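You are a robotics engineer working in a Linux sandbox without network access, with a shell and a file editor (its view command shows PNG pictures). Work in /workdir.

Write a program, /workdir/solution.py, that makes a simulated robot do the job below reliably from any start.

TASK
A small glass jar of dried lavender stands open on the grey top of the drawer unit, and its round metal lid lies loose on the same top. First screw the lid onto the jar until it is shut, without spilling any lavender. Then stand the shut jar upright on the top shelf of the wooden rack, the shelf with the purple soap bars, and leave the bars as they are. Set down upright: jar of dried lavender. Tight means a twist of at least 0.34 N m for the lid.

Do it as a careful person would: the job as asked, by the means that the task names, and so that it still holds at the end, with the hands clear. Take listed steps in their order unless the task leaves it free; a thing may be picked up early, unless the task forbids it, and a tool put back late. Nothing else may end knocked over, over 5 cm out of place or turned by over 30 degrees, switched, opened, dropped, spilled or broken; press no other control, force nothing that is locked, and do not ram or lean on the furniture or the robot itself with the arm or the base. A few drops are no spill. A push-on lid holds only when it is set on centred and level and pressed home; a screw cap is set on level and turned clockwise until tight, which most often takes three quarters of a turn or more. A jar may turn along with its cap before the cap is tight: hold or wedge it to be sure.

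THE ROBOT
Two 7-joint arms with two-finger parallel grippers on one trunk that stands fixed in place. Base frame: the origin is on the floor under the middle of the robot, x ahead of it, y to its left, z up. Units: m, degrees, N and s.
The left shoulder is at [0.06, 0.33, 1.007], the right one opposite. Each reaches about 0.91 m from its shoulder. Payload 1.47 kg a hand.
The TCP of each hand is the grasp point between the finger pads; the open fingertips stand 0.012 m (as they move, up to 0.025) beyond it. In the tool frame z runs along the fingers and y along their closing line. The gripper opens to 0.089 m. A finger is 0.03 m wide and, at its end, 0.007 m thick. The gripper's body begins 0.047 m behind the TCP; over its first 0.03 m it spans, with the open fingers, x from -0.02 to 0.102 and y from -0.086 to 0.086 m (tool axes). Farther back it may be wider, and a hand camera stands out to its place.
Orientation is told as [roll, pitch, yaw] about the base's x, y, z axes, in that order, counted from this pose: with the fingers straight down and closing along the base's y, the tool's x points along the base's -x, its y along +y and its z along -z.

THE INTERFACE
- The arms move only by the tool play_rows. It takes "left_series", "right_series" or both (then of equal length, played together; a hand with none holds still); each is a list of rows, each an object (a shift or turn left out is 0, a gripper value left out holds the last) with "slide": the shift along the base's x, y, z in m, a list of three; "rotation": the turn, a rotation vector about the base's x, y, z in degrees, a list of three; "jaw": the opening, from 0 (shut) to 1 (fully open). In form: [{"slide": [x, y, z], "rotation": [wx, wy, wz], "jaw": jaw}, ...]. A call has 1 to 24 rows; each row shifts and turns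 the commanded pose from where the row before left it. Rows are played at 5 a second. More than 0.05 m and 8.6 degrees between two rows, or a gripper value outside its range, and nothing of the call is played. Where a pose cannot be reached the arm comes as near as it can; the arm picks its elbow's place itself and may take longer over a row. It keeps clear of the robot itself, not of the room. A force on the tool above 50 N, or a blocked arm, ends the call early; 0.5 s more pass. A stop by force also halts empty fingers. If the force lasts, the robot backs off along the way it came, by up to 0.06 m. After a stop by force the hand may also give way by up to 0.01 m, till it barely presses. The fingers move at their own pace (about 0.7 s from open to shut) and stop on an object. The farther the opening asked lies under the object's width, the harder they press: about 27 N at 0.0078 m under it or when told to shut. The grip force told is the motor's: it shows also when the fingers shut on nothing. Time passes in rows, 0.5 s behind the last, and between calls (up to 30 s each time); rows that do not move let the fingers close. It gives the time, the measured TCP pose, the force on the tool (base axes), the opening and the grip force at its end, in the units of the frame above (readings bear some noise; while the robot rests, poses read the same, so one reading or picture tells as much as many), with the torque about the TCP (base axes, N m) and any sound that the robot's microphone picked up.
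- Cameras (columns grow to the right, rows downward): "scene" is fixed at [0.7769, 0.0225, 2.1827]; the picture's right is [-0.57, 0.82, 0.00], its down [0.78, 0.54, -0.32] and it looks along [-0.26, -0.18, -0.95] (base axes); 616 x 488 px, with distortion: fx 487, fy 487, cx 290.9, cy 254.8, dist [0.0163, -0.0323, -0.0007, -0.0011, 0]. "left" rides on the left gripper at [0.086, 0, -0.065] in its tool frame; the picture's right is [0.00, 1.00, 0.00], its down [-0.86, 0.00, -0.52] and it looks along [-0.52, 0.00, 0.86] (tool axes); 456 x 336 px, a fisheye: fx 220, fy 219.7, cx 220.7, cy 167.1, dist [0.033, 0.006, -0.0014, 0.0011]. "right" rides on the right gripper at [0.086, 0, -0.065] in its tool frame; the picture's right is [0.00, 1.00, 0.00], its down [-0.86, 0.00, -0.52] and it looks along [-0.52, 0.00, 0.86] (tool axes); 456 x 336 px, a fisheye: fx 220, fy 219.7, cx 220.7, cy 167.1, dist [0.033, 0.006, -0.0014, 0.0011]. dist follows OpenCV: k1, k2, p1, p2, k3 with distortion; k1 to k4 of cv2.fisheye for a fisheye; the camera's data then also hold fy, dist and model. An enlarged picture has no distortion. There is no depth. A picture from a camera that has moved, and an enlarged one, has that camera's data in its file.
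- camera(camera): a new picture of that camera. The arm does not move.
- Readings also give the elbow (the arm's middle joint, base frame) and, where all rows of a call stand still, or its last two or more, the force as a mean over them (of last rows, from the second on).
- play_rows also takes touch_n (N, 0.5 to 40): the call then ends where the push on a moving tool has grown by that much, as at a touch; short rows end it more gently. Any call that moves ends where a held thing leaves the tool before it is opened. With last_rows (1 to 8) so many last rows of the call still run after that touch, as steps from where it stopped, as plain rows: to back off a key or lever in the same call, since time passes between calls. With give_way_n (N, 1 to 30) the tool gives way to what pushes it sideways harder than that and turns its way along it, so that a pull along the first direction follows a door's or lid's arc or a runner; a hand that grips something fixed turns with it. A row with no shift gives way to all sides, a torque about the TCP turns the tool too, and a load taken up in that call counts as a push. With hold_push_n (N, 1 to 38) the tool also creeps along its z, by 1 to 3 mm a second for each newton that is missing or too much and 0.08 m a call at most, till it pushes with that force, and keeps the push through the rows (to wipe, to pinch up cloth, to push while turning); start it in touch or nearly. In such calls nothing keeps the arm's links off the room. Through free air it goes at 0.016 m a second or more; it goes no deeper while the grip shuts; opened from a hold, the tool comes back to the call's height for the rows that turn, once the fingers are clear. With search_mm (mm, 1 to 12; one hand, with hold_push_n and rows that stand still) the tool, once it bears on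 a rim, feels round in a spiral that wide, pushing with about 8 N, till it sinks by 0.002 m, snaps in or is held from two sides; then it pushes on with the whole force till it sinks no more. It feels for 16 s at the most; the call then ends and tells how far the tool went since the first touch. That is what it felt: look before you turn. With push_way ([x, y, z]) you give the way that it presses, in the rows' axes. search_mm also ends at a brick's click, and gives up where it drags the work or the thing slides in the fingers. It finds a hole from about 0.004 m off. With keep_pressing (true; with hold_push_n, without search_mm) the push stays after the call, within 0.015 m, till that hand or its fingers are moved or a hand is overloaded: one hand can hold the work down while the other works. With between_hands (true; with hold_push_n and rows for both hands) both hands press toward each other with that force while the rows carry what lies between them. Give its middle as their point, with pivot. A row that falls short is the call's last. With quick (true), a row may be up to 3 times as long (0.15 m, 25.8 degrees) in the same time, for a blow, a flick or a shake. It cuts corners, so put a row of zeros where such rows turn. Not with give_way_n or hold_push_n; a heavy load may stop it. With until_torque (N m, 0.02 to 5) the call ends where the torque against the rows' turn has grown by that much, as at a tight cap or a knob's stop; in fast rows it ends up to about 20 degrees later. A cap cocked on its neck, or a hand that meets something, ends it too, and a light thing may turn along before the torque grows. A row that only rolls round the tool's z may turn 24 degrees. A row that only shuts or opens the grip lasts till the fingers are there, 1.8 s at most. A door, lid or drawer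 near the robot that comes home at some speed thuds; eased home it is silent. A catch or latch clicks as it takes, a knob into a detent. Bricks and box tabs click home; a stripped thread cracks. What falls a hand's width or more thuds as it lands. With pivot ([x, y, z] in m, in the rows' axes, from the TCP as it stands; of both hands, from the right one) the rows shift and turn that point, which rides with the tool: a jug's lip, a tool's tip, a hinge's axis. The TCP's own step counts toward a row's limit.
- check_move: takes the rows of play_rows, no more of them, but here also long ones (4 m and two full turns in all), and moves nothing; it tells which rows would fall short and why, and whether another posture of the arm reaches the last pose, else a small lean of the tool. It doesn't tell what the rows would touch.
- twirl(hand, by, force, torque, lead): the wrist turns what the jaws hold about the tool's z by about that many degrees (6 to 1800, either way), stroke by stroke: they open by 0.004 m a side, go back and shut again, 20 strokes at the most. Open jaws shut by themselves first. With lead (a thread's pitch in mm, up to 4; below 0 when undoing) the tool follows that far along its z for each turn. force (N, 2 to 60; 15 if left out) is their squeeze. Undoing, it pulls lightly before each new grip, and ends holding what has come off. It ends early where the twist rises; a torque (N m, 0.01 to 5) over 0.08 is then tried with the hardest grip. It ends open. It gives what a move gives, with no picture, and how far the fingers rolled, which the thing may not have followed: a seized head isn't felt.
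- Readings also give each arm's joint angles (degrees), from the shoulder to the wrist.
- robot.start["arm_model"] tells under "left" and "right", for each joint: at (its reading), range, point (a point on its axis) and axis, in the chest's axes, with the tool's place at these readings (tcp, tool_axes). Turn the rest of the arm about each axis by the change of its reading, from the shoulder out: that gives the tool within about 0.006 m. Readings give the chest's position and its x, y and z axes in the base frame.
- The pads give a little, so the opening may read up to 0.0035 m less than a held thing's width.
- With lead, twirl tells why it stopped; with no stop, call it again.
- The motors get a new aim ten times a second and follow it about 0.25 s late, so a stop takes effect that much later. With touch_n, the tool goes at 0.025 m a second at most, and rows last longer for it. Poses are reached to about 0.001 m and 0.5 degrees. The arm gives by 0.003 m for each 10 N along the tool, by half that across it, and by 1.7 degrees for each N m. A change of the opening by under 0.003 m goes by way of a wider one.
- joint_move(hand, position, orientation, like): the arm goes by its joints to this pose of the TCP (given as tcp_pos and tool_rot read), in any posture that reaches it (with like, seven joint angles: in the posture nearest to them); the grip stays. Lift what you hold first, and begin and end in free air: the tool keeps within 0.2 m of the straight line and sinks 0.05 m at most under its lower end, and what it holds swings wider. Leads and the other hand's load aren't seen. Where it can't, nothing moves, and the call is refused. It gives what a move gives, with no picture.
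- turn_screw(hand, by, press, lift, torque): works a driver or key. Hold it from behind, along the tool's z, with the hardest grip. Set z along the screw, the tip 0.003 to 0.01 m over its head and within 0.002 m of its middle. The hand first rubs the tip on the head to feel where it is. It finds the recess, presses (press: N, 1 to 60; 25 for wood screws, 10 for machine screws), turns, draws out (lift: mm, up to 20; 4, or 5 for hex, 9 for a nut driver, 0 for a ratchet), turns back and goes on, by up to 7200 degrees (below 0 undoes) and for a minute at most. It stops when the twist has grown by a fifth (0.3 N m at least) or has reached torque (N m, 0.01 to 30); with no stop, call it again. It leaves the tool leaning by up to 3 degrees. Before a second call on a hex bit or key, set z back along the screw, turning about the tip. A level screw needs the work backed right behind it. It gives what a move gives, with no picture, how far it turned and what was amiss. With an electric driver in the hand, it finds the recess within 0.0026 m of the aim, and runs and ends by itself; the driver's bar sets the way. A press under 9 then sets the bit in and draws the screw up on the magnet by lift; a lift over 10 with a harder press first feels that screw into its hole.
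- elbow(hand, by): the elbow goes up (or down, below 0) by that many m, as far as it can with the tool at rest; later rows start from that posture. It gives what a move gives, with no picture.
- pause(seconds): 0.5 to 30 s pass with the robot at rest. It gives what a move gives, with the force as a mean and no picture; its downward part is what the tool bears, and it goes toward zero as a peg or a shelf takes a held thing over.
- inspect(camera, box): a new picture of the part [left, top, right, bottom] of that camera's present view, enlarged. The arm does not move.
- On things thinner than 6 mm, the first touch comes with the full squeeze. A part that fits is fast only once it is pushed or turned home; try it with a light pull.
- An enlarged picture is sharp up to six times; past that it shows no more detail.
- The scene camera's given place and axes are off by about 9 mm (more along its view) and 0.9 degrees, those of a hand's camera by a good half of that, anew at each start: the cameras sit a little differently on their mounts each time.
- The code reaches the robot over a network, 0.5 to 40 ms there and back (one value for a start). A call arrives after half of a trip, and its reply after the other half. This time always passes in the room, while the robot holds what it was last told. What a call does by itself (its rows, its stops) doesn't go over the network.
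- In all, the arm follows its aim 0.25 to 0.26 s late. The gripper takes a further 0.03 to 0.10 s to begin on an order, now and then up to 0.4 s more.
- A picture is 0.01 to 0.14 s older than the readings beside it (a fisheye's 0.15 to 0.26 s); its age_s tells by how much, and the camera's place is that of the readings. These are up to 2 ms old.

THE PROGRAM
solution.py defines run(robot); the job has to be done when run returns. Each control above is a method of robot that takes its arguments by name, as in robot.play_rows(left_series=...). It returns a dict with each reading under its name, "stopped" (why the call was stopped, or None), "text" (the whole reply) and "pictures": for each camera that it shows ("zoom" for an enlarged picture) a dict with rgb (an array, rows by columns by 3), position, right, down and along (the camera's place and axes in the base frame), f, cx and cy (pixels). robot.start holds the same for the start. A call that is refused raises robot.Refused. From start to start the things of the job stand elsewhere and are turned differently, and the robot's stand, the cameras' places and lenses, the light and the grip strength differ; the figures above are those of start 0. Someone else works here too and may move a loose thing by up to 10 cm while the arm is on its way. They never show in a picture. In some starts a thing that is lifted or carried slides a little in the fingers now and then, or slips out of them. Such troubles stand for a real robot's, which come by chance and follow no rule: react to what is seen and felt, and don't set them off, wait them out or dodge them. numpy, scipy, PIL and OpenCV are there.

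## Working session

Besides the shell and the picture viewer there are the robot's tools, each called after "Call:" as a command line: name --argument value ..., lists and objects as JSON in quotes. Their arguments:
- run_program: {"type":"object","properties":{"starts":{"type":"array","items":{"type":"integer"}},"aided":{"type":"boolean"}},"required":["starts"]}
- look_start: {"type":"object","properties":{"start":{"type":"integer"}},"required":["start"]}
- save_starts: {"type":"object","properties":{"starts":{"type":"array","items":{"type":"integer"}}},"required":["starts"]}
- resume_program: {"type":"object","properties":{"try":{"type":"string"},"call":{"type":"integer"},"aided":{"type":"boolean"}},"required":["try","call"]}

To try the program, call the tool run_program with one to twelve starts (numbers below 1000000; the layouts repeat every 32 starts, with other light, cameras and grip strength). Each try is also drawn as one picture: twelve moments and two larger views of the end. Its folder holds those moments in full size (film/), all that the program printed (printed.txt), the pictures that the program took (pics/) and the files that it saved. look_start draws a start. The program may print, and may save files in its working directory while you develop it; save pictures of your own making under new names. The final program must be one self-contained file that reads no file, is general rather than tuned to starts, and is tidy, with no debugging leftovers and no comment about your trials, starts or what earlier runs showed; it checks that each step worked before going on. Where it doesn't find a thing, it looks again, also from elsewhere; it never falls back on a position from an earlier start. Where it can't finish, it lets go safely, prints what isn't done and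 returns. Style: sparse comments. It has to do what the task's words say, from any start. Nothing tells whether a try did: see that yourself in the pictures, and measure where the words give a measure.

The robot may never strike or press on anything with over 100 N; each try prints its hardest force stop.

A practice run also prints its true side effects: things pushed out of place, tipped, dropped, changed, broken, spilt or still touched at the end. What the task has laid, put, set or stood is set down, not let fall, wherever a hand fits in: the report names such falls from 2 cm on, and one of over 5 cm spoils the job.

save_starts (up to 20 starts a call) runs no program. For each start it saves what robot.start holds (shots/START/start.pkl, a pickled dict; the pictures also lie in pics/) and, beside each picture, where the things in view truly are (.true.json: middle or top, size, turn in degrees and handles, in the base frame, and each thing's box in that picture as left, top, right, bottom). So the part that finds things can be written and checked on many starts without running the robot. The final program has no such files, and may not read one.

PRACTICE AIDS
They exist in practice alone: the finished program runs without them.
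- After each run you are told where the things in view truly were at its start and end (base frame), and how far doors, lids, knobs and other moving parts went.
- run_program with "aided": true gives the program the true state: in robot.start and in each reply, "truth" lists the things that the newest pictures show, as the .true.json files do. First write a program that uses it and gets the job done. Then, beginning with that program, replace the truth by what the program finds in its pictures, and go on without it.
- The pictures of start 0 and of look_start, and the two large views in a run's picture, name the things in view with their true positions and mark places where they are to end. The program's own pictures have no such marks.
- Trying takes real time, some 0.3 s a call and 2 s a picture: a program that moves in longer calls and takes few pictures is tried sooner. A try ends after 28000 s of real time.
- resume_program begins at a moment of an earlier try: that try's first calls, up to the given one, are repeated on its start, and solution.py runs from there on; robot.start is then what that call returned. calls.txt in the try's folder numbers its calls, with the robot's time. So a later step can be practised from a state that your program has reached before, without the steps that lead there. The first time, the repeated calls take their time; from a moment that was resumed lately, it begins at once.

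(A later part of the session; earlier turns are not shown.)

```bash
cd /workdir; sed -n 1,420p solution.py
```

```text
"""Screw the lid onto the lavender jar, then stand the jar on the rack's top shelf.

The left hand measures, fetches and turns; the right hand holds the jar and shelves it.
"""
from contextlib import suppress
from itertools import product

import cv2
import numpy as np
from scipy import ndimage
from scipy.spatial.transform import Rotation

TABLE_Z, SHELF_Z, BAR_H = 0.90, 1.25, 0.06
JAR_R, JAR_H = 0.034, 0.093
LID_R, LID_INSIDE_R, LID_H = 0.029, 0.024, 0.015
SHUT_H = 0.097
JAR_WEIGHT = 1.7
FULL_OPEN, FINGERTIP = 0.089, 0.022
TRAVEL_Z = TABLE_Z + 0.14
TWIST_AIM, TWIST_ENOUGH = 0.47, 0.39
CARRY_H, WORK_INSET = 0.064, 0.053
RIGHT_LANE = 43  # heading from the right shoulder that passes clear of the rack
STEEP, FLAT = 115, 25  # dips a quarter turn apart, to tip the lid over
SIDE_ROLL = 110  # keeps a held lid over the top while the camera is over the jar
ATTEMPTS = 16
UP = np.array([0.0, 0.0, 1.0])
TOOL_ZERO = np.diag([-1.0, 1.0, -1.0])
STILL = [{}, {}]

# 'cap' is the lid once it sits on the jar.
RADIUS = {'jar': JAR_R, 'lid': LID_R}
TOP_Z = {'jar': TABLE_Z + JAR_H, 'lid': TABLE_Z + LID_H, 'cap': TABLE_Z + SHUT_H}
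OUTLINE_R = {'jar': 0.0228, 'lid': 0.0286, 'cap': 0.0286}
OUTLINE_SPREAD = {'jar': 0.0008, 'lid': 0.0032, 'cap': 0.002}
OUTLINE_STRENGTH = {'jar': 0.5, 'lid': 0.65, 'cap': 0.73}
VIEW_RANGE = {'jar': 0.12, 'lid': 0.19, 'cap': 0.19}
OPENING = {'jar': FULL_OPEN, 'lid': 0.079}


class Setback(Exception):
    """A step did not turn out as planned."""


# Geometry

def level(heading):
    return np.array([np.cos(np.radians(heading)), np.sin(np.radians(heading)), 0.0])


def bearing(vector):
    return float(np.degrees(np.arctan2(vector[1], vector[0])))


def point(place, z):
    return np.array([place[0], place[1], z])


def apart(a, b):
    return float(np.hypot(a[0] - b[0], a[1] - b[1]))


def frame(heading, dip=90, roll=0):
    """Tool axes with the fingers dipping along the heading and, unrolled, the camera on top."""
    z = level(heading) * np.cos(np.radians(dip)) - UP * np.sin(np.radians(dip))
    y = level(heading - 90)
    axes = np.column_stack([np.cross(y, z), y, z])
    return axes @ Rotation.from_euler('z', -roll, degrees=True).as_matrix()


def track(corners, count=12):
    return np.vstack([np.linspace(a, b, count) for a, b in zip(corners, corners[1:])])


class Arm:
    """Kinematics of one arm, with a preference for the upright, elbow-up posture."""

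    def __init__(self, start, side):
        model = start['arm_model'][side]
        origin, chest = np.array(start['chest position']), np.array(start['chest axes']).T
        self.zero, self.limits = np.radians(model['at']), np.radians(model['range'])
        self.points = np.array(model['point']) @ chest.T + origin
        self.axes = np.array(model['axis']) @ chest.T
        self.axes /= np.linalg.norm(self.axes, axis=1, keepdims=True)
        self.tcp = chest @ model['tcp'] + origin
        self.tool = chest @ Rotation.from_matrix(np.array(model['tool_axes']).T).as_matrix()

    def forward(self, angles):
        turns = Rotation.from_rotvec(self.axes * (angles - self.zero)[:, None]).as_matrix()
        turn, shift, points, axes = np.eye(3), np.zeros(3), [], []
        for joint, axis, own in zip(self.points, self.axes, turns):
            points.append(turn @ joint + shift)
            axes.append(turn @ axis)
            turn = turn @ own
            shift = points[-1] - turn @ joint
        return turn @ self.tcp + shift, turn @ self.tool, np.array(points), np.array(axes)

    def solve(self, position, axes):
        out = position - self.points[0]
        angles = np.array([np.arctan2(out[1], out[0]) * self.axes[0, 2], 0.2, 0, 1.5, 0,
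                           np.arcsin(np.clip(-axes[2, 2], -1, 1)) - 0.2, 0])
        for count in range(60):
            tcp, tool, points, joints = self.forward(angles)
            error = np.r_[position - tcp, 0.3 * Rotation.from_matrix(axes @ tool.T).as_rotvec()]
            if count > 30 and np.linalg.norm(error) < 2e-4:
                return np.degrees(angles)
            jacobian = np.vstack([np.cross(joints, tcp - points).T, 0.3 * joints.T])
            pull = np.array([0, 0, 1e-4, 0, 2.5e-5, 0, 0]) * (count < 30)
            step = np.linalg.solve(jacobian.T @ jacobian + np.diag(pull + 3e-5),
                                   jacobian.T @ error - pull * angles)
            angles = angles + step * min(1, 0.4 / max(abs(step).max(), 1e-9))
            angles = np.clip(angles, self.limits[:, 0] + 0.05, self.limits[:, 1] - 0.05)
        return None


# Vision

def project(cam, points):
    rel = np.atleast_2d(points) - cam['position']
    x, y, z = (rel @ np.asarray(cam[k]) for k in ('right', 'down', 'along'))
    if cam.get('model') == 'fisheye':
        r = np.maximum(np.hypot(x, y), 1e-9)
        angle = np.arctan2(r, z)
        scale = angle * np.polyval([*cam['dist'][::-1], 1], angle ** 2) / r
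        a, b = x * scale, y * scale
    else:
        a, b = x / np.maximum(z, 1e-3), y / np.maximum(z, 1e-3)
        if cam.get('model'):
            k1, k2, p1, p2, k3 = cam['dist']
            r2 = np.minimum(a * a + b * b, 1.5)
            gain = np.polyval([k3, k2, k1, 1], r2)
            a, b = (a * gain + 2 * p1 * a * b + p2 * (r2 + 2 * a * a),
                    b * gain + p1 * (r2 + 2 * b * b) + 2 * p2 * a * b)
    return np.column_stack([cam['cx'] + cam['f'] * a, cam['cy'] + cam.get('fy', cam['f']) * b])


def shifted(cam, shift):
    return {**cam, 'position': cam['position'] + shift}


class Plan:
    """A picture redrawn on a level plane: rows run along x, columns along y."""

    def __init__(self, cam, centre, half, z, cell):
        self.cell = cell
        self.origin = np.asarray(centre[:2], float) - half
        steps = np.arange(0, 2 * half + cell / 2, cell)
        self.x, self.y = np.meshgrid(self.origin[0] + steps, self.origin[1] + steps, indexing='ij')
        points = np.column_stack([self.x.ravel(), self.y.ravel(), np.full(self.x.size, z)])
        u, v = project(cam, points).astype(np.float32).T.reshape(2, *self.x.shape)
        rows, columns = cam['rgb'].shape[:2]
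        self.seen = (u > 1) & (v > 1) & (u < columns - 2) & (v < rows - 2)
        rgb = cv2.remap(np.asarray(cam['rgb'], np.float32), u, v, cv2.INTER_LINEAR,
                        borderMode=cv2.BORDER_REPLICATE)
        log = np.log(rgb + 12)
        self.light = log.mean(axis=2)
        self.red = log[..., 0] - log[..., 1]
        self.blue = log[..., 2] - log[..., 1]

    def balance(self, where):
        where = where & self.seen
        if where.any():
            for channel in (self.light, self.red, self.blue):
                channel -= np.median(channel[where])

    def best(self, score):
        return self.origin + self.cell * np.array(np.unravel_index(score.argmax(), score.shape))

    def away(self, place):
        return np.hypot(self.x - place[0], self.y - place[1])

    def at(self, layer, points):
        index = np.moveaxis((np.asarray(points)[..., :2] - self.origin) / self.cell, -1, 0)
        return ndimage.map_coordinates(layer, index, order=1, mode='nearest')

    def room(self, mask):
        return ndimage.distance_transform_edt(~mask) * self.cell

    def mean_over(self, layer, radius):
        size = 2 * int(round(radius / self.cell)) + 1
        disc = cv2.getStructuringElement(cv2.MORPH_ELLIPSE, (size, size)).astype(np.float32)
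        return cv2.filter2D(layer.astype(np.float32), -1, disc / disc.sum())

    def slopes(self, layer, blur):
        return [ndimage.gaussian_filter(layer, blur / self.cell, order) for order in ((1, 0), (0, 1))]


def table_plan(cam, z, near=None):
    if near is None:
        plan = Plan(cam, (0.72, 0.16), 0.40, z, 0.002)
        plan.balance(plan.away((0.70, 0.08)) < 0.13)
    else:
        plan = Plan(cam, near, 0.16, z, 0.002)
        plan.balance((plan.away(near) < 0.11) & (plan.x > near[0] - 0.02))
    plan.seen &= (plan.y > -0.15) & (plan.y < 0.47) & (plan.x > 0.36)
    return plan


def disc_score(plan, layers, signed, radius=LID_R):
    """How well each cell is ringed by the outline of a plain disc of the lid's size."""
    slopes = [plan.slopes(layer, 0.0015) for layer in layers]
    rays = []
    for heading in range(0, 360, 15):
        c, s, _ = level(heading)
        falls = [(-(c * x + s * y) if signed else abs(c * x + s * y)) - 1.5 * abs(c * y - s * x) for x, y in slopes]
        shift = np.rint(-np.array([c, s]) * radius / plan.cell).astype(int)
        rays.append(np.roll(ndimage.maximum_filter(np.max(falls, axis=0), 3), shift, (0, 1)))
    variance = plan.mean_over(plan.light ** 2, radius - 0.009) - plan.mean_over(plan.light, radius - 0.009) ** 2
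    return np.sort(rays, axis=0)[2:12].mean(axis=0) * (variance < 0.12 ** 2) * plan.seen


def spot_lid(plan, kind):
    """The middle of a pale disc on the grey top, or None."""
    grey = (plan.mean_over(plan.light, 0.02) > -0.6) & (plan.mean_over(plan.blue, 0.02) < 0.05)
    if kind == 'lid':
        score = np.maximum(disc_score(plan, [plan.light], signed=True),
                           0.5 * disc_score(plan, [plan.light], signed=True, radius=LID_INSIDE_R)) * grey
    else:
        score = disc_score(plan, [plan.light, 2 * plan.blue], signed=False) * grey
    return plan.best(score) if score.max() > 0.03 else None


def shows_jar_on_shelf(cam, place):
    """Whether a lid lies level near the place, at the height of a standing jar."""
    plan = Plan(cam, place, 0.09, SHELF_Z + SHUT_H, 0.002)
    score = disc_score(plan, [plan.light, plan.blue], signed=False) * (plan.away(place) < 0.05)
    return score.max() > 0.03


def spot_jar(plan):
    """The middle of a patch of dark violet, or None."""
    red, blue = (ndimage.gaussian_filter(c, 1.0) for c in (plan.red, plan.blue))
    violet = (blue > 0.13) & (red > -0.05 * blue) & (red < blue) & (plan.light < -0.25) & plan.seen
    score = plan.mean_over(violet, 0.02)
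    if score.max() < 0.25:
        return None
    patch = violet & (plan.away(plan.best(score)) < 0.04)
    return np.array([plan.x[patch].mean(), plan.y[patch].mean()])


def spot(kind, cam, table, near=None):
    plan = table_plan(cam, TABLE_Z + JAR_H / 2 if kind == 'jar' else TOP_Z[kind], near)
    if table:
        plan.seen &= plan.x > table.edge - 0.01
        if kind == 'cap':
            plan.seen &= table.plan.at(table.clear, np.stack([plan.x, plan.y], -1)) > 0
    return spot_jar(plan) if kind == 'jar' else spot_lid(plan, kind)


def fit_circle(kind, cam, guess):
    """Middle, radius and strength of the lid's outline or of the inner edge of the jar's rim."""
    plan = Plan(cam, guess, 0.043, TOP_Z[kind], 0.00025)
    rays = np.array([level(heading)[:2] for heading in range(0, 360, 5)])
    radii = np.arange(0.012, 0.042, 0.0001)
    middle, radius = np.array(guess[:2]), OUTLINE_R[kind]
    for span, spread, step in ((0.005, OUTLINE_SPREAD[kind], 0.0004), (0.0006, 0.0005, 0.0001)):
        ring = middle + radii[:, None, None] * rays
        light, blue = (ndimage.gaussian_filter(plan.at(layer, ring), (4, 0.5), (1, 0), mode='nearest') * 4
                       for layer in (plan.light, plan.blue))
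        if kind == 'lid':
            edge = np.tanh(-light / 0.06)
        elif kind == 'cap':
            edge = np.tanh(np.maximum(abs(light) / 0.06, blue / 0.015))
        else:
            edge = 0.4 * np.tanh(abs(light) / 0.03) + 0.6 * np.tanh(-blue / 0.02)
        trials = np.stack(np.meshgrid(*[np.arange(-s, s + step / 2, step) for s in (span, span, spread)]), -1)
        trials = trials.reshape(-1, 3)
        along = trials[:, :2] @ rays.T
        reach = along + np.sqrt((radius + trials[:, 2:]) ** 2 + along ** 2
                                - (trials[:, :2] ** 2).sum(axis=1, keepdims=True))
        score = edge[np.rint((reach - radii[0]) / 0.0001).astype(int), np.arange(len(rays))].mean(axis=1)
        middle, radius = middle + trials[score.argmax(), :2], radius + trials[score.argmax(), 2]
    return middle, radius, score.max()


def shows_hollow(cam, middle):
    """Whether the lid has the dark ring inside its rim that it shows when upside down."""
    plan = Plan(cam, middle, 0.03, TOP_Z['lid'], 0.0005)
    rays = np.array([level(heading)[:2] for heading in range(0, 360, 10)])
    light = plan.at(plan.light, middle + np.arange(0.016, 0.0265, 0.0005)[:, None, None] * rays)
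    return np.median(light[0] - light.min(axis=0)) > 0.3


class Table:
    """The bare part of the grey top and its front edge, from the scene camera."""

    def __init__(self, cam, places):
        self.plan = plan = table_plan(cam, TABLE_Z)
        slope = np.linalg.norm([plan.slopes(layer, 0.003)
                                for layer in (plan.light, 1.5 * plan.red, 1.5 * plan.blue)], axis=(0, 1))
        smooth = ndimage.binary_opening((slope < 0.028) & plan.seen & (plan.light > -0.6), iterations=5)
        labels, _ = ndimage.label(smooth)
        middle = labels[(plan.away((0.70, 0.08)) < 0.13) & smooth]
        if not middle.size:
            raise Setback('the grey top is not in view')
        bare = labels == np.bincount(middle).argmax()
        columns = bare.any(axis=0) & (abs(plan.y[0] - 0.1) < 0.15)
        self.edge = np.quantile(plan.x[bare.argmax(axis=0)[columns], 0], 0.3) - 0.01
        bare |= (plan.x < self.edge + 0.025) & plan.seen
        for kind, place in places.items():
            lean = (place - cam['position'][:2]) * (TOP_Z[kind] - TABLE_Z) / (cam['position'][2] - TOP_Z[kind])
            for share in (0, 0.5, 1):
                bare |= plan.away(place + share * lean) < RADIUS[kind] + 0.02
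        self.clear = plan.room(~bare)
        self.places = places

    def room(self, points, kind):
        """Distance from each point to the nearest thing other than the one being handled."""
        points = np.asarray(points)[..., :2]
        room = self.plan.at(self.clear, points)
        for other in self.places.keys() - {kind}:
            room = np.minimum(room, np.linalg.norm(points - self.places[other], axis=-1) - RADIUS[other] - 0.005)
        return room


def spot_on_shelf(cam):
    """A place on the wood among the soap bars that is well clear of each of them, or None."""
    plan = Plan(cam, (0.76, -0.32), 0.42, SHELF_Z + BAR_H / 2, 0.003)
    blue = plan.mean_over(plan.blue, 0.006)
    tint = np.quantile(blue[abs(plan.y + 0.32) < 0.16], 0.2)
    wood = ndimage.binary_closing((blue < tint + 0.2) & plan.seen, iterations=3)
    inside = ndimage.binary_fill_holes(plan.room(plan.room(wood) > 0.035) > 0.035)
    labels, _ = ndimage.label(ndimage.binary_opening(inside & ~wood & (blue > tint + 0.3), iterations=3))
    bars = (labels > 0) & (np.bincount(labels.ravel())[labels] * plan.cell ** 2 > 0.0014)
    if not bars.any():
        return None
    x, y = plan.x[bars], plan.y[bars]
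    among = (plan.x > x.min()) & (plan.x < x.max()) & (plan.y > y.min()) & (plan.y < y.max())
    score = np.minimum(plan.room(bars), 0.077) - 0.03 * plan.away((x.mean(), y.mean()))
    score[~among | (plan.room(~wood) < JAR_R + 0.02)] = 0
    return plan.best(score) if score.max() > 0.055 else None


# Motion

class Link:
    """The robot and its newest readings."""

    def __init__(self, robot):
        self.robot, self.state = robot, dict(robot.start)

    def call(self, control, **arguments):
        try:
            reply = getattr(self.robot, control)(**arguments)
        except self.robot.Refused as refusal:
            raise Setback(f'{control} was refused: {refusal}') from refusal
        self.state = {**self.state, **reply}
        return reply

    def picture(self, camera):
        return self.call('camera', camera=camera)['pictures'][camera]


class Hand:
    def __init__(self, link, side):
        self.link, self.side = link, side
        self.arm = Arm(link.state, side)
        self.shoulder, self.rest = self.arm.points[0], self.position
        self.lens = self.axes.T @ (link.state['pictures'][side]['position'] - self.position)

    def read(self, name):
        return np.array(self.link.state[f'{self.side}_{name}'])

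    @property
    def position(self):
        return self.read('tcp_pos')

    @property
    def axes(self):
        return Rotation.from_euler('xyz', self.read('tool_rot'), degrees=True).as_matrix() @ TOOL_ZERO

    @property
    def dip(self):
        return np.degrees(np.arcsin(np.clip(-self.axes[2, 2], -1, 1)))

    def heading(self, place):
        return bearing(np.subtract(place[:2], self.shoulder[:2]))

    def around(self, heading, radius, z):
        return point(self.shoulder + radius * level(heading), z)

    def reaches(self, position, axes):
        return self.arm.solve(position + 0.012 * level(self.heading(position)), axes) is not None

    def full(self):
        return self.read('grip_force') > 5 and self.read('grip_width') > 0.008

    def holds(self, kind):
        return self.full() and abs(self.read('grip_width') - 2 * RADIUS[kind] + 0.001) < 0.003

    def check(self, kind):
        if not self.holds(kind):
            raise Setback(f'the {self.side} hand has no good hold of the {kind}')

    def load(self):
        self.link.call('pause', seconds=0.6)
        return -self.read('mean force')[2]

    def play(self, rows, **options):
        """Plays the rows; tells whether a touch or twist that was asked for ended them."""
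        for first in range(0, len(rows), 24):
            series = {f'{self.side}_series': rows[first:first + 24]}
            stopped = self.link.call('play_rows', **series, **options)['stopped']
            if stopped and ('as was asked' in stopped or 'amount asked' in stopped):
                return True
            if stopped:
                raise Setback(f'the {self.side} hand was stopped: {stopped}')
        return False

    def move(self, position, axes=None, step=0.03, opening=None, **options):
        slide, turn = position - self.position, np.zeros(3)
        if axes is not None:
            turn = Rotation.from_matrix(axes @ self.axes.T).as_rotvec(degrees=True)
            roll = (bearing(self.axes[:, 0]) - self.heading(self.position) + 180) % 360 - 180
            if abs(turn[2]) > 90 and abs(roll + turn[2]) > 200:
                turn *= 1 - 360 / np.linalg.norm(turn)  # the long way round stays within the wrist's range
        count = int(max(np.linalg.norm(slide) / step, np.linalg.norm(turn) / 8)) + 1
        row = {'slide': (slide / count).tolist(), 'rotation': (turn / count).tolist()}
        if opening is not None:
            row['jaw'] = opening / FULL_OPEN
        return self.play([row] * count + STILL, **options)
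```

Call:
run_program --starts '[416,417,418,419,420,421,422,423,424,425]' --aided false

```text
start 416: the program ran to its end; ended at 275 s after 181 calls; force stops 0; side effects: none; picture: runs/039_start416/film.png
truly, at the start (base frame, m): jar of lavender middle [0.732, 0.11, 0.946], turned -56.0 degrees; top shelf of the curing rack top [0.69, -0.325, 1.25], turned -90.0 degrees; lavender soap bar middle [0.502, -0.36, 1.281], turned -95.0 degrees; lavender soap bar middle [0.573, -0.361, 1.281], turned -90.0 degrees; charcoal swirl soap bar middle [0.506, -0.358, 1.031], turned -91.0 degrees; charcoal swirl soap bar middle [0.5, -0.247, 1.031], turned -92.0 degrees; charcoal swirl soap bar middle [0.58, -0.36, 1.031], turned -85.0 degrees; charcoal swirl soap bar middle [0.572, -0.247, 1.031], turned -84.0 degrees; lavender soap bar middle [0.647, -0.254, 1.281], turned -95.0 degrees; round charcoal soap middle [0.49, 0.35, 0.912], turned -90.0 degrees; round charcoal soap middle [0.49, 0.266, 0.912], turned -20.0 degrees; charcoal swirl soap bar middle [0.649, -0.254, 1.031], turned -87.0 degrees; round charcoal soap middle [0.57, 0.342, 0.912], turned 50.0 degrees; round charcoal soap middle [0.57, 0.258, 0.912], turned 120.0 degrees; lavender soap bar middle [0.73, -0.36, 1.281], turned -90.0 degrees; lavender soap bar middle [0.726, -0.253, 1.281], turned -93.0 degrees
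truly, at the end (base frame, m): jar of lavender middle [0.551, -0.237, 1.296], turned -91.0 degrees; top shelf of the curing rack top [0.69, -0.325, 1.25], turned -90.0 degrees; lid middle [0.551, -0.237, 1.339], turned 41.0 degrees; lavender soap bar middle [0.502, -0.36, 1.281], turned -95.0 degrees; lavender soap bar middle [0.573, -0.361, 1.281], turned -90.0 degrees; lavender soap bar middle [0.647, -0.254, 1.281], turned -95.0 degrees; lavender soap bar middle [0.726, -0.253, 1.281], turned -93.0 degrees; lavender soap bar middle [0.73, -0.36, 1.281], turned -90.0 degrees; round charcoal soap middle [0.49, 0.35, 0.912], turned -90.0 degrees; lavender soap bar middle [0.795, -0.25, 1.281], turned -88.0 degrees; round charcoal soap middle [0.49, 0.266, 0.912], turned -20.0 degrees; charcoal swirl soap bar middle [0.5, -0.247, 1.031], turned -92.0 degrees; lavender soap bar middle [0.81, -0.36, 1.28], turned -90.0 degrees; round charcoal soap middle [0.57, 0.342, 0.912], turned 50.0 degrees; charcoal swirl soap bar middle [0.506, -0.358, 1.031], turned -91.0 degrees; round charcoal soap middle [0.57, 0.258, 0.912], turned 120.0 degrees
truly, parts that move: top base unit drawer slides from 0 (shut) to 475 (open) mm: 0 at the start, 0 to 0 on the way, 0 at the end; second base unit drawer slides from 0 (shut) to 475 (open) mm: 0 at the start, 0 to 0 on the way, 0 at the end
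Setback: the right hand was stopped: stopped in row 13 (right hand): the held thing left the tool; the commanded pose is now the measured one.
Done: the lid is tight (0.50 N m) and the jar stands on the top shelf.

start 417: the program ran to its end; ended at 243 s after 165 calls; force stops 0; side effects: none; picture: runs/039_start417/film.png
truly, at the start (base frame, m): jar of lavender middle [0.66, 0.133, 0.946], turned 11.0 degrees; top shelf of the curing rack top [0.69, -0.325, 1.25], turned -90.0 degrees; lavender soap bar middle [0.502, -0.36, 1.281], turned -95.0 degrees; lavender soap bar middle [0.573, -0.361, 1.281], turned -90.0 degrees; charcoal swirl soap bar middle [0.506, -0.358, 1.031], turned -91.0 degrees; charcoal swirl soap bar middle [0.5, -0.247, 1.031], turned -92.0 degrees; charcoal swirl soap bar middle [0.58, -0.36, 1.031], turned -85.0 degrees; charcoal swirl soap bar middle [0.572, -0.247, 1.031], turned -84.0 degrees; lavender soap bar middle [0.647, -0.254, 1.281], turned -95.0 degrees; round charcoal soap middle [0.49, 0.343, 0.912], turned -20.0 degrees; round charcoal soap middle [0.49, 0.427, 0.912], turned -90.0 degrees; charcoal swirl soap bar middle [0.649, -0.254, 1.031], turned -87.0 degrees; round charcoal soap middle [0.57, 0.335, 0.912], turned 120.0 degrees; lavender soap bar middle [0.73, -0.36, 1.281], turned -90.0 degrees; round charcoal soap middle [0.57, 0.419, 0.912], turned 50.0 degrees; lavender soap bar middle [0.726, -0.253, 1.281], turned -93.0 degrees
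truly, at the end (base frame, m): jar of lavender middle [0.561, -0.23, 1.296], turned -34.0 degrees; top shelf of the curing rack top [0.69, -0.325, 1.25], turned -90.0 degrees; lid middle [0.561, -0.23, 1.339], turned 31.0 degrees; lavender soap bar middle [0.502, -0.36, 1.281], turned -95.0 degrees; lavender soap bar middle [0.573, -0.361, 1.281], turned -90.0 degrees; lavender soap bar middle [0.647, -0.254, 1.281], turned -95.0 degrees; lavender soap bar middle [0.726, -0.253, 1.281], turned -93.0 degrees; lavender soap bar middle [0.73, -0.36, 1.281], turned -90.0 degrees; lavender soap bar middle [0.795, -0.25, 1.281], turned -88.0 degrees; round charcoal soap middle [0.49, 0.343, 0.912], turned -20.0 degrees; round charcoal soap middle [0.49, 0.427, 0.912], turned -90.0 degrees; charcoal swirl soap bar middle [0.5, -0.247, 1.031], turned -92.0 degrees; lavender soap bar middle [0.81, -0.36, 1.28], turned -90.0 degrees; round charcoal soap middle [0.57, 0.335, 0.912], turned 120.0 degrees; charcoal swirl soap bar middle [0.572, -0.247, 1.031], turned -84.0 degrees; charcoal swirl soap bar middle [0.506, -0.358, 1.031], turned -91.0 degrees
truly, parts that move: top base unit drawer slides from 0 (shut) to 475 (open) mm: 0 at the start, 0 to 0 on the way, 0 at the end; second base unit drawer slides from 0 (shut) to 475 (open) mm: 0 at the start, 0 to 0 on the way, 0 at the end
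Done: the lid is tight (0.52 N m) and the jar stands on the top shelf.

start 418: the program ran to its end; ended at 243 s after 158 calls; force stops 0; side effects: none; picture: runs/039_start418/film.png
truly, at the start (base frame, m): jar of lavender middle [0.682, 0.088, 0.946], turned 126.0 degrees; top shelf of the curing rack top [0.69, -0.325, 1.25], turned -90.0 degrees; lavender soap bar middle [0.502, -0.36, 1.281], turned -95.0 degrees; lavender soap bar middle [0.573, -0.361, 1.281], turned -90.0 degrees; charcoal swirl soap bar middle [0.506, -0.358, 1.031], turned -91.0 degrees; charcoal swirl soap bar middle [0.5, -0.247, 1.031], turned -92.0 degrees; charcoal swirl soap bar middle [0.58, -0.36, 1.031], turned -85.0 degrees; charcoal swirl soap bar middle [0.572, -0.247, 1.031], turned -84.0 degrees; lavender soap bar middle [0.647, -0.254, 1.281], turned -95.0 degrees; round charcoal soap middle [0.49, 0.36, 0.912], turned -20.0 degrees; round charcoal soap middle [0.49, 0.444, 0.912], turned -90.0 degrees; charcoal swirl soap bar middle [0.649, -0.254, 1.031], turned -87.0 degrees; round charcoal soap middle [0.57, 0.352, 0.912], turned 120.0 degrees; lavender soap bar middle [0.73, -0.36, 1.281], turned -90.0 degrees; lavender soap bar middle [0.726, -0.253, 1.281], turned -93.0 degrees; round charcoal soap middle [0.57, 0.436, 0.912], turned 50.0 degrees
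truly, at the end (base frame, m): jar of lavender middle [0.554, -0.235, 1.296], turned 81.0 degrees; top shelf of the curing rack top [0.69, -0.325, 1.25], turned -90.0 degrees; lid middle [0.554, -0.235, 1.339], turned 33.0 degrees; lavender soap bar middle [0.502, -0.36, 1.281], turned -95.0 degrees; lavender soap bar middle [0.573, -0.361, 1.281], turned -90.0 degrees; lavender soap bar middle [0.647, -0.254, 1.281], turned -95.0 degrees; lavender soap bar middle [0.726, -0.253, 1.281], turned -93.0 degrees; lavender soap bar middle [0.73, -0.36, 1.281], turned -90.0 degrees; round charcoal soap middle [0.49, 0.36, 0.912], turned -20.0 degrees; lavender soap bar middle [0.795, -0.25, 1.281], turned -88.0 degrees; round charcoal soap middle [0.49, 0.444, 0.912], turned -90.0 degrees; charcoal swirl soap bar middle [0.5, -0.247, 1.031], turned -92.0 degrees; lavender soap bar middle [0.81, -0.36, 1.28], turned -90.0 degrees; charcoal swirl soap bar middle [0.572, -0.247, 1.031], turned -84.0 degrees; round charcoal soap middle [0.57, 0.352, 0.912], turned 120.0 degrees; charcoal swirl soap bar middle [0.506, -0.358, 1.031], turned -91.0 degrees
truly, parts that move: top base unit drawer slides from 0 (shut) to 475 (open) mm: 0 at the start, 0 to 0 on the way, 0 at the end; second base unit drawer slides from 0 (shut) to 475 (open) mm: 0 at the start, 0 to 0 on the way, 0 at the end
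Done: the lid is tight (0.48 N m) and the jar stands on the top shelf.

start 419: the program ran to its end; ended at 350 s after 241 calls; force stops 0; side effects: none; picture: runs/039_start419/film.png
truly, at the start (base frame, m): jar of lavender middle [0.496, 0.211, 0.946], turned -81.0 degrees; top shelf of the curing rack top [0.74, -0.325, 1.25], turned -90.0 degrees; lavender soap bar middle [0.552, -0.36, 1.281], turned -95.0 degrees; lavender soap bar middle [0.623, -0.361, 1.281], turned -90.0 degrees; charcoal swirl soap bar middle [0.556, -0.358, 1.031], turned -91.0 degrees; charcoal swirl soap bar middle [0.55, -0.247, 1.031], turned -92.0 degrees; charcoal swirl soap bar middle [0.63, -0.36, 1.031], turned -85.0 degrees; charcoal swirl soap bar middle [0.622, -0.247, 1.031], turned -84.0 degrees; lavender soap bar middle [0.697, -0.254, 1.281], turned -95.0 degrees; round charcoal soap middle [0.566, 0.306, 0.912], turned -20.0 degrees; round charcoal soap middle [0.566, 0.39, 0.912], turned -90.0 degrees; charcoal swirl soap bar middle [0.699, -0.254, 1.031], turned -87.0 degrees
truly, at the end (base frame, m): jar of lavender middle [0.609, -0.242, 1.296], turned -126.0 degrees; top shelf of the curing rack top [0.74, -0.325, 1.25], turned -90.0 degrees; lid middle [0.609, -0.242, 1.339], turned -126.0 degrees; lavender soap bar middle [0.552, -0.36, 1.281], turned -95.0 degrees; lavender soap bar middle [0.623, -0.361, 1.281], turned -90.0 degrees; lavender soap bar middle [0.697, -0.254, 1.281], turned -95.0 degrees; lavender soap bar middle [0.776, -0.253, 1.281], turned -93.0 degrees; lavender soap bar middle [0.78, -0.36, 1.281], turned -90.0 degrees; lavender soap bar middle [0.845, -0.25, 1.281], turned -88.0 degrees; charcoal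 swirl soap bar middle [0.55, -0.247, 1.031], turned -92.0 degrees; lavender soap bar middle [0.86, -0.36, 1.28], turned -90.0 degrees; round charcoal soap middle [0.566, 0.306, 0.912], turned -20.0 degrees; charcoal swirl soap bar middle [0.622, -0.247, 1.031], turned -84.0 degrees; round charcoal soap middle [0.566, 0.39, 0.912], turned -90.0 degrees; charcoal swirl soap bar middle [0.556, -0.358, 1.031], turned -91.0 degrees; charcoal swirl soap bar middle [0.63, -0.36, 1.031], turned -85.0 degrees
truly, parts that move: top base unit drawer slides from 0 (shut) to 475 (open) mm: 0 at the start, 0 to 0 on the way, 0 at the end; second base unit drawer slides from 0 (shut) to 475 (open) mm: 0 at the start, 0 to 0 on the way, 0 at the end
Setback: the left hand was stopped: stopped in row 10 (left hand): the held thing left the tool; the commanded pose is now the measured one.
Done: the lid is tight (0.52 N m) and the jar stands on the top shelf.

start 420: the program ran to its end; ended at 224 s after 153 calls; force stops 0; side effects: none; picture: runs/039_start420/film.png
truly, at the start (base frame, m): jar of lavender middle [0.502, 0.199, 0.946], turned 71.0 degrees; top shelf of the curing rack top [0.69, -0.325, 1.25], turned -90.0 degrees; lavender soap bar middle [0.502, -0.36, 1.281], turned -95.0 degrees; lavender soap bar middle [0.573, -0.361, 1.281], turned -90.0 degrees; charcoal swirl soap bar middle [0.506, -0.358, 1.031], turned -91.0 degrees; charcoal swirl soap bar middle [0.5, -0.247, 1.031], turned -92.0 degrees; charcoal swirl soap bar middle [0.58, -0.36, 1.031], turned -85.0 degrees; charcoal swirl soap bar middle [0.572, -0.247, 1.031], turned -84.0 degrees; lavender soap bar middle [0.647, -0.254, 1.281], turned -95.0 degrees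; round charcoal soap middle [0.49, 0.352, 0.912], turned -20.0 degrees; round charcoal soap middle [0.49, 0.436, 0.912], turned -90.0 degrees; charcoal swirl soap bar middle [0.649, -0.254, 1.031], turned -87.0 degrees; round charcoal soap middle [0.57, 0.344, 0.912], turned 120.0 degrees; lavender soap bar middle [0.73, -0.36, 1.281], turned -90.0 degrees; lavender soap bar middle [0.726, -0.253, 1.281], turned -93.0 degrees; round charcoal soap middle [0.57, 0.428, 0.912], turned 50.0 degrees
truly, at the end (base frame, m): jar of lavender middle [0.554, -0.242, 1.296], turned 25.0 degrees; top shelf of the curing rack top [0.69, -0.325, 1.25], turned -90.0 degrees; lid middle [0.554, -0.242, 1.339], turned 32.0 degrees; lavender soap bar middle [0.502, -0.36, 1.281], turned -95.0 degrees; lavender soap bar middle [0.573, -0.361, 1.281], turned -90.0 degrees; lavender soap bar middle [0.647, -0.254, 1.281], turned -95.0 degrees; lavender soap bar middle [0.726, -0.253, 1.281], turned -93.0 degrees; lavender soap bar middle [0.73, -0.36, 1.281], turned -90.0 degrees; round charcoal soap middle [0.49, 0.352, 0.912], turned -20.0 degrees; lavender soap bar middle [0.795, -0.25, 1.281], turned -88.0 degrees; round charcoal soap middle [0.49, 0.436, 0.912], turned -90.0 degrees; charcoal swirl soap bar middle [0.5, -0.247, 1.031], turned -92.0 degrees; lavender soap bar middle [0.81, -0.36, 1.28], turned -90.0 degrees; charcoal swirl soap bar middle [0.572, -0.247, 1.031], turned -84.0 degrees; round charcoal soap middle [0.57, 0.344, 0.912], turned 120.0 degrees; charcoal swirl soap bar middle [0.506, -0.358, 1.031], turned -91.0 degrees
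truly, parts that move: top base unit drawer slides from 0 (shut) to 475 (open) mm: 0 at the start, 0 to 0 on the way, 0 at the end; second base unit drawer slides from 0 (shut) to 475 (open) mm: 0 at the start, 0 to 0 on the way, 0 at the end
Done: the lid is tight (0.48 N m) and the jar stands on the top shelf.

start 421: the program ran to its end; ended at 263 s after 181 calls; force stops 0; side effects: none; picture: runs/039_start421/film.png
truly, at the start (base frame, m): jar of lavender middle [0.626, 0.233, 0.946], turned -91.0 degrees; top shelf of the curing rack top [0.89, -0.325, 1.25], turned -90.0 degrees; lavender soap bar middle [0.702, -0.36, 1.281], turned -95.0 degrees; charcoal swirl soap bar middle [0.706, -0.358, 1.031], turned -91.0 degrees; charcoal swirl soap bar middle [0.7, -0.247, 1.031], turned -92.0 degrees
truly, at the end (base frame, m): jar of lavender middle [0.761, -0.242, 1.296], turned -128.0 degrees; top shelf of the curing rack top [0.89, -0.325, 1.25], turned -90.0 degrees; lid middle [0.761, -0.242, 1.339], turned 56.0 degrees; lavender soap bar middle [0.702, -0.36, 1.281], turned -95.0 degrees; lavender soap bar middle [0.773, -0.361, 1.281], turned -90.0 degrees; lavender soap bar middle [0.847, -0.254, 1.281], turned -95.0 degrees; lavender soap bar middle [0.926, -0.253, 1.281], turned -93.0 degrees; lavender soap bar middle [0.93, -0.36, 1.281], turned -90.0 degrees; lavender soap bar middle [0.995, -0.25, 1.281], turned -88.0 degrees; charcoal swirl soap bar middle [0.7, -0.247, 1.031], turned -92.0 degrees; lavender soap bar middle [1.01, -0.36, 1.28], turned -90.0 degrees; charcoal swirl soap bar middle [0.772, -0.247, 1.031], turned -84.0 degrees; charcoal swirl soap bar middle [0.706, -0.358, 1.031], turned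 -91.0 degrees; charcoal swirl soap bar middle [0.78, -0.36, 1.031], turned -85.0 degrees; charcoal swirl soap bar middle [0.93, -0.245, 1.031], turned -90.0 degrees; round charcoal soap middle [0.69, 0.34, 0.912], turned -20.0 degrees
truly, parts that move: top base unit drawer slides from 0 (shut) to 475 (open) mm: 0 at the start, 0 to 0 on the way, 0 at the end; second base unit drawer slides from 0 (shut) to 475 (open) mm: 0 at the start, 0 to 0 on the way, 0 at the end
Done: the lid is tight (0.47 N m) and the jar stands on the top shelf.

start 422: the program ran to its end; ended at 247 s after 159 calls; force stops 0; side effects: none; picture: runs/039_start422/film.png
truly, at the start (base frame, m): jar of lavender middle [0.728, 0.07, 0.946], turned -143.0 degrees; top shelf of the curing rack top [0.69, -0.325, 1.25], turned -90.0 degrees; lavender soap bar middle [0.502, -0.36, 1.281], turned -95.0 degrees; lavender soap bar middle [0.573, -0.361, 1.281], turned -90.0 degrees; charcoal swirl soap bar middle [0.506, -0.358, 1.031], turned -91.0 degrees; charcoal swirl soap bar middle [0.5, -0.247, 1.031], turned -92.0 degrees; charcoal swirl soap bar middle [0.58, -0.36, 1.031], turned -85.0 degrees; charcoal swirl soap bar middle [0.572, -0.247, 1.031], turned -84.0 degrees; lavender soap bar middle [0.647, -0.254, 1.281], turned -95.0 degrees; round charcoal soap middle [0.49, 0.363, 0.912], turned -20.0 degrees; round charcoal soap middle [0.49, 0.447, 0.912], turned -90.0 degrees; charcoal swirl soap bar middle [0.649, -0.254, 1.031], turned -87.0 degrees; round charcoal soap middle [0.57, 0.355, 0.912], turned 120.0 degrees; lavender soap bar middle [0.73, -0.36, 1.281], turned -90.0 degrees; lavender soap bar middle [0.726, -0.253, 1.281], turned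 -93.0 degrees; round charcoal soap middle [0.57, 0.439, 0.912], turned 50.0 degrees
truly, at the end (base frame, m): jar of lavender middle [0.554, -0.233, 1.296], turned 174.0 degrees; top shelf of the curing rack top [0.69, -0.325, 1.25], turned -90.0 degrees; lid middle [0.554, -0.233, 1.339], turned 34.0 degrees; lavender soap bar middle [0.502, -0.36, 1.281], turned -95.0 degrees; lavender soap bar middle [0.573, -0.361, 1.281], turned -90.0 degrees; lavender soap bar middle [0.647, -0.254, 1.281], turned -95.0 degrees; lavender soap bar middle [0.726, -0.253, 1.281], turned -93.0 degrees; lavender soap bar middle [0.73, -0.36, 1.281], turned -90.0 degrees; round charcoal soap middle [0.49, 0.363, 0.912], turned -20.0 degrees; lavender soap bar middle [0.795, -0.25, 1.281], turned -88.0 degrees; round charcoal soap middle [0.49, 0.447, 0.912], turned -90.0 degrees; charcoal swirl soap bar middle [0.5, -0.247, 1.031], turned -92.0 degrees; lavender soap bar middle [0.81, -0.36, 1.28], turned -90.0 degrees; round charcoal soap middle [0.57, 0.355, 0.912], turned 120.0 degrees; charcoal swirl soap bar middle [0.572, -0.247, 1.031], turned -84.0 degrees; charcoal swirl soap bar middle [0.506, -0.358, 1.031], turned -91.0 degrees
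truly, parts that move: top base unit drawer slides from 0 (shut) to 475 (open) mm: 0 at the start, 0 to 0 on the way, 0 at the end; second base unit drawer slides from 0 (shut) to 475 (open) mm: 0 at the start, 0 to 0 on the way, 0 at the end
Done: the lid is tight (0.47 N m) and the jar stands on the top shelf.

start 423: the program ran to its end; ended at 256 s after 175 calls; force stops 0; side effects: none; picture: runs/039_start423/film.png
truly, at the start (base frame, m): jar of lavender middle [0.668, 0.167, 0.946], turned -10.0 degrees; top shelf of the curing rack top [0.69, -0.325, 1.25], turned -90.0 degrees; lavender soap bar middle [0.502, -0.36, 1.281], turned -95.0 degrees; lavender soap bar middle [0.573, -0.361, 1.281], turned -90.0 degrees; charcoal swirl soap bar middle [0.506, -0.358, 1.031], turned -91.0 degrees; charcoal swirl soap bar middle [0.5, -0.247, 1.031], turned -92.0 degrees; charcoal swirl soap bar middle [0.58, -0.36, 1.031], turned -85.0 degrees; charcoal swirl soap bar middle [0.572, -0.247, 1.031], turned -84.0 degrees; lavender soap bar middle [0.647, -0.254, 1.281], turned -95.0 degrees; round charcoal soap middle [0.49, 0.353, 0.912], turned -20.0 degrees; round charcoal soap middle [0.49, 0.437, 0.912], turned -90.0 degrees; charcoal swirl soap bar middle [0.649, -0.254, 1.031], turned -87.0 degrees; round charcoal soap middle [0.57, 0.345, 0.912], turned 120.0 degrees; lavender soap bar middle [0.73, -0.36, 1.281], turned -90.0 degrees; lavender soap bar middle [0.726, -0.253, 1.281], turned -93.0 degrees; round charcoal soap middle [0.57, 0.429, 0.912], turned 50.0 degrees
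truly, at the end (base frame, m): jar of lavender middle [0.552, -0.242, 1.296], turned -57.0 degrees; top shelf of the curing rack top [0.69, -0.325, 1.25], turned -90.0 degrees; lid middle [0.552, -0.242, 1.339], turned 27.0 degrees; lavender soap bar middle [0.502, -0.36, 1.281], turned -95.0 degrees; lavender soap bar middle [0.573, -0.361, 1.281], turned -90.0 degrees; lavender soap bar middle [0.647, -0.254, 1.281], turned -95.0 degrees; lavender soap bar middle [0.726, -0.253, 1.281], turned -93.0 degrees; lavender soap bar middle [0.73, -0.36, 1.281], turned -90.0 degrees; round charcoal soap middle [0.49, 0.353, 0.912], turned -20.0 degrees; lavender soap bar middle [0.795, -0.25, 1.281], turned -88.0 degrees; round charcoal soap middle [0.49, 0.437, 0.912], turned -90.0 degrees; charcoal swirl soap bar middle [0.5, -0.247, 1.031], turned -92.0 degrees; lavender soap bar middle [0.81, -0.36, 1.28], turned -90.0 degrees; round charcoal soap middle [0.57, 0.345, 0.912], turned 120.0 degrees; charcoal swirl soap bar middle [0.572, -0.247, 1.031], turned -84.0 degrees; charcoal swirl soap bar middle [0.506, -0.358, 1.031], turned -91.0 degrees
truly, parts that move: top base unit drawer slides from 0 (shut) to 475 (open) mm: 0 at the start, 0 to 0 on the way, 0 at the end; second base unit drawer slides from 0 (shut) to 475 (open) mm: 0 at the start, 0 to 0 on the way, 0 at the end
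Done: the lid is tight (0.56 N m) and the jar stands on the top shelf.

start 424: the program ran to its end; ended at 251 s after 167 calls; force stops 0; side effects: none; picture: runs/039_start424/film.png
truly, at the start (base frame, m): jar of lavender middle [0.669, 0.128, 0.946], turned -108.0 degrees; top shelf of the curing rack top [0.69, -0.325, 1.25], turned -90.0 degrees; lavender soap bar middle [0.502, -0.36, 1.281], turned -95.0 degrees; lavender soap bar middle [0.573, -0.361, 1.281], turned -90.0 degrees; charcoal swirl soap bar middle [0.506, -0.358, 1.031], turned -91.0 degrees; charcoal swirl soap bar middle [0.5, -0.247, 1.031], turned -92.0 degrees; charcoal swirl soap bar middle [0.58, -0.36, 1.031], turned -85.0 degrees; charcoal swirl soap bar middle [0.572, -0.247, 1.031], turned -84.0 degrees; lavender soap bar middle [0.647, -0.254, 1.281], turned -95.0 degrees; round charcoal soap middle [0.49, 0.358, 0.912], turned -20.0 degrees; round charcoal soap middle [0.49, 0.442, 0.912], turned -90.0 degrees; charcoal swirl soap bar middle [0.649, -0.254, 1.031], turned -87.0 degrees; round charcoal soap middle [0.57, 0.35, 0.912], turned 120.0 degrees; lavender soap bar middle [0.73, -0.36, 1.281], turned -90.0 degrees; lavender soap bar middle [0.726, -0.253, 1.281], turned -93.0 degrees; round charcoal soap middle [0.57, 0.434, 0.912], turned 50.0 degrees
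truly, at the end (base frame, m): jar of lavender middle [0.559, -0.234, 1.296], turned -154.0 degrees; top shelf of the curing rack top [0.69, -0.325, 1.25], turned -90.0 degrees; lid middle [0.559, -0.234, 1.339], turned 31.0 degrees; lavender soap bar middle [0.502, -0.36, 1.281], turned -95.0 degrees; lavender soap bar middle [0.573, -0.361, 1.281], turned -90.0 degrees; lavender soap bar middle [0.647, -0.254, 1.281], turned -95.0 degrees; lavender soap bar middle [0.726, -0.253, 1.281], turned -93.0 degrees; lavender soap bar middle [0.73, -0.36, 1.281], turned -90.0 degrees; lavender soap bar middle [0.795, -0.25, 1.281], turned -88.0 degrees; round charcoal soap middle [0.49, 0.358, 0.912], turned -20.0 degrees; round charcoal soap middle [0.49, 0.442, 0.912], turned -90.0 degrees; charcoal swirl soap bar middle [0.5, -0.247, 1.031], turned -92.0 degrees; lavender soap bar middle [0.81, -0.36, 1.28], turned -90.0 degrees; round charcoal soap middle [0.57, 0.35, 0.912], turned 120.0 degrees; charcoal swirl soap bar middle [0.572, -0.247, 1.031], turned -84.0 degrees; charcoal swirl soap bar middle [0.506, -0.358, 1.031], turned -91.0 degrees
truly, parts that move: top base unit drawer slides from 0 (shut) to 475 (open) mm: 0 at the start, 0 to 0 on the way, 0 at the end; second base unit drawer slides from 0 (shut) to 475 (open) mm: 0 at the start, 0 to 0 on the way, 0 at the end
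Done: the lid is tight (0.49 N m) and the jar stands on the top shelf.

start 425: the program ran to its end; ended at 203 s after 142 calls; force stops 0; side effects: none; picture: runs/039_start425/film.png
truly, at the start (base frame, m): jar of lavender middle [0.451, 0.181, 0.946], turned 88.0 degrees; top shelf of the curing rack top [0.69, -0.325, 1.25], turned -90.0 degrees; lavender soap bar middle [0.502, -0.36, 1.281], turned -95.0 degrees; lavender soap bar middle [0.573, -0.361, 1.281], turned -90.0 degrees; charcoal swirl soap bar middle [0.506, -0.358, 1.031], turned -91.0 degrees; charcoal swirl soap bar middle [0.5, -0.247, 1.031], turned -92.0 degrees; charcoal swirl soap bar middle [0.58, -0.36, 1.031], turned -85.0 degrees; charcoal swirl soap bar middle [0.572, -0.247, 1.031], turned -84.0 degrees; lavender soap bar middle [0.647, -0.254, 1.281], turned -95.0 degrees; round charcoal soap middle [0.49, 0.336, 0.912], turned -20.0 degrees; round charcoal soap middle [0.49, 0.42, 0.912], turned -90.0 degrees; charcoal swirl soap bar middle [0.649, -0.254, 1.031], turned -87.0 degrees; round charcoal soap middle [0.57, 0.328, 0.912], turned 120.0 degrees; lavender soap bar middle [0.73, -0.36, 1.281], turned -90.0 degrees; round charcoal soap middle [0.57, 0.412, 0.912], turned 50.0 degrees; lavender soap bar middle [0.726, -0.253, 1.281], turned -93.0 degrees
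truly, at the end (base frame, m): jar of lavender middle [0.549, -0.238, 1.296], turned 47.0 degrees; top shelf of the curing rack top [0.69, -0.325, 1.25], turned -90.0 degrees; lid middle [0.549, -0.238, 1.339], turned 34.0 degrees; lavender soap bar middle [0.502, -0.36, 1.281], turned -95.0 degrees; lavender soap bar middle [0.573, -0.361, 1.281], turned -90.0 degrees; lavender soap bar middle [0.647, -0.254, 1.281], turned -95.0 degrees; lavender soap bar middle [0.726, -0.253, 1.281], turned -93.0 degrees; lavender soap bar middle [0.73, -0.36, 1.281], turned -90.0 degrees; round charcoal soap middle [0.49, 0.336, 0.912], turned -20.0 degrees; lavender soap bar middle [0.795, -0.25, 1.281], turned -88.0 degrees; round charcoal soap middle [0.49, 0.42, 0.912], turned -90.0 degrees; charcoal swirl soap bar middle [0.5, -0.247, 1.031], turned -92.0 degrees; lavender soap bar middle [0.81, -0.36, 1.28], turned -90.0 degrees; round charcoal soap middle [0.57, 0.328, 0.912], turned 120.0 degrees; charcoal swirl soap bar middle [0.572, -0.247, 1.031], turned -84.0 degrees; charcoal swirl soap bar middle [0.506, -0.358, 1.031], turned -91.0 degrees
truly, parts that move: top base unit drawer slides from 0 (shut) to 475 (open) mm: 0 at the start, 0 to 0 on the way, 0 at the end; second base unit drawer slides from 0 (shut) to 475 (open) mm: 0 at the start, 0 to 0 on the way, 0 at the end
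Done: the lid is tight (0.49 N m) and the jar stands on the top shelf.
```

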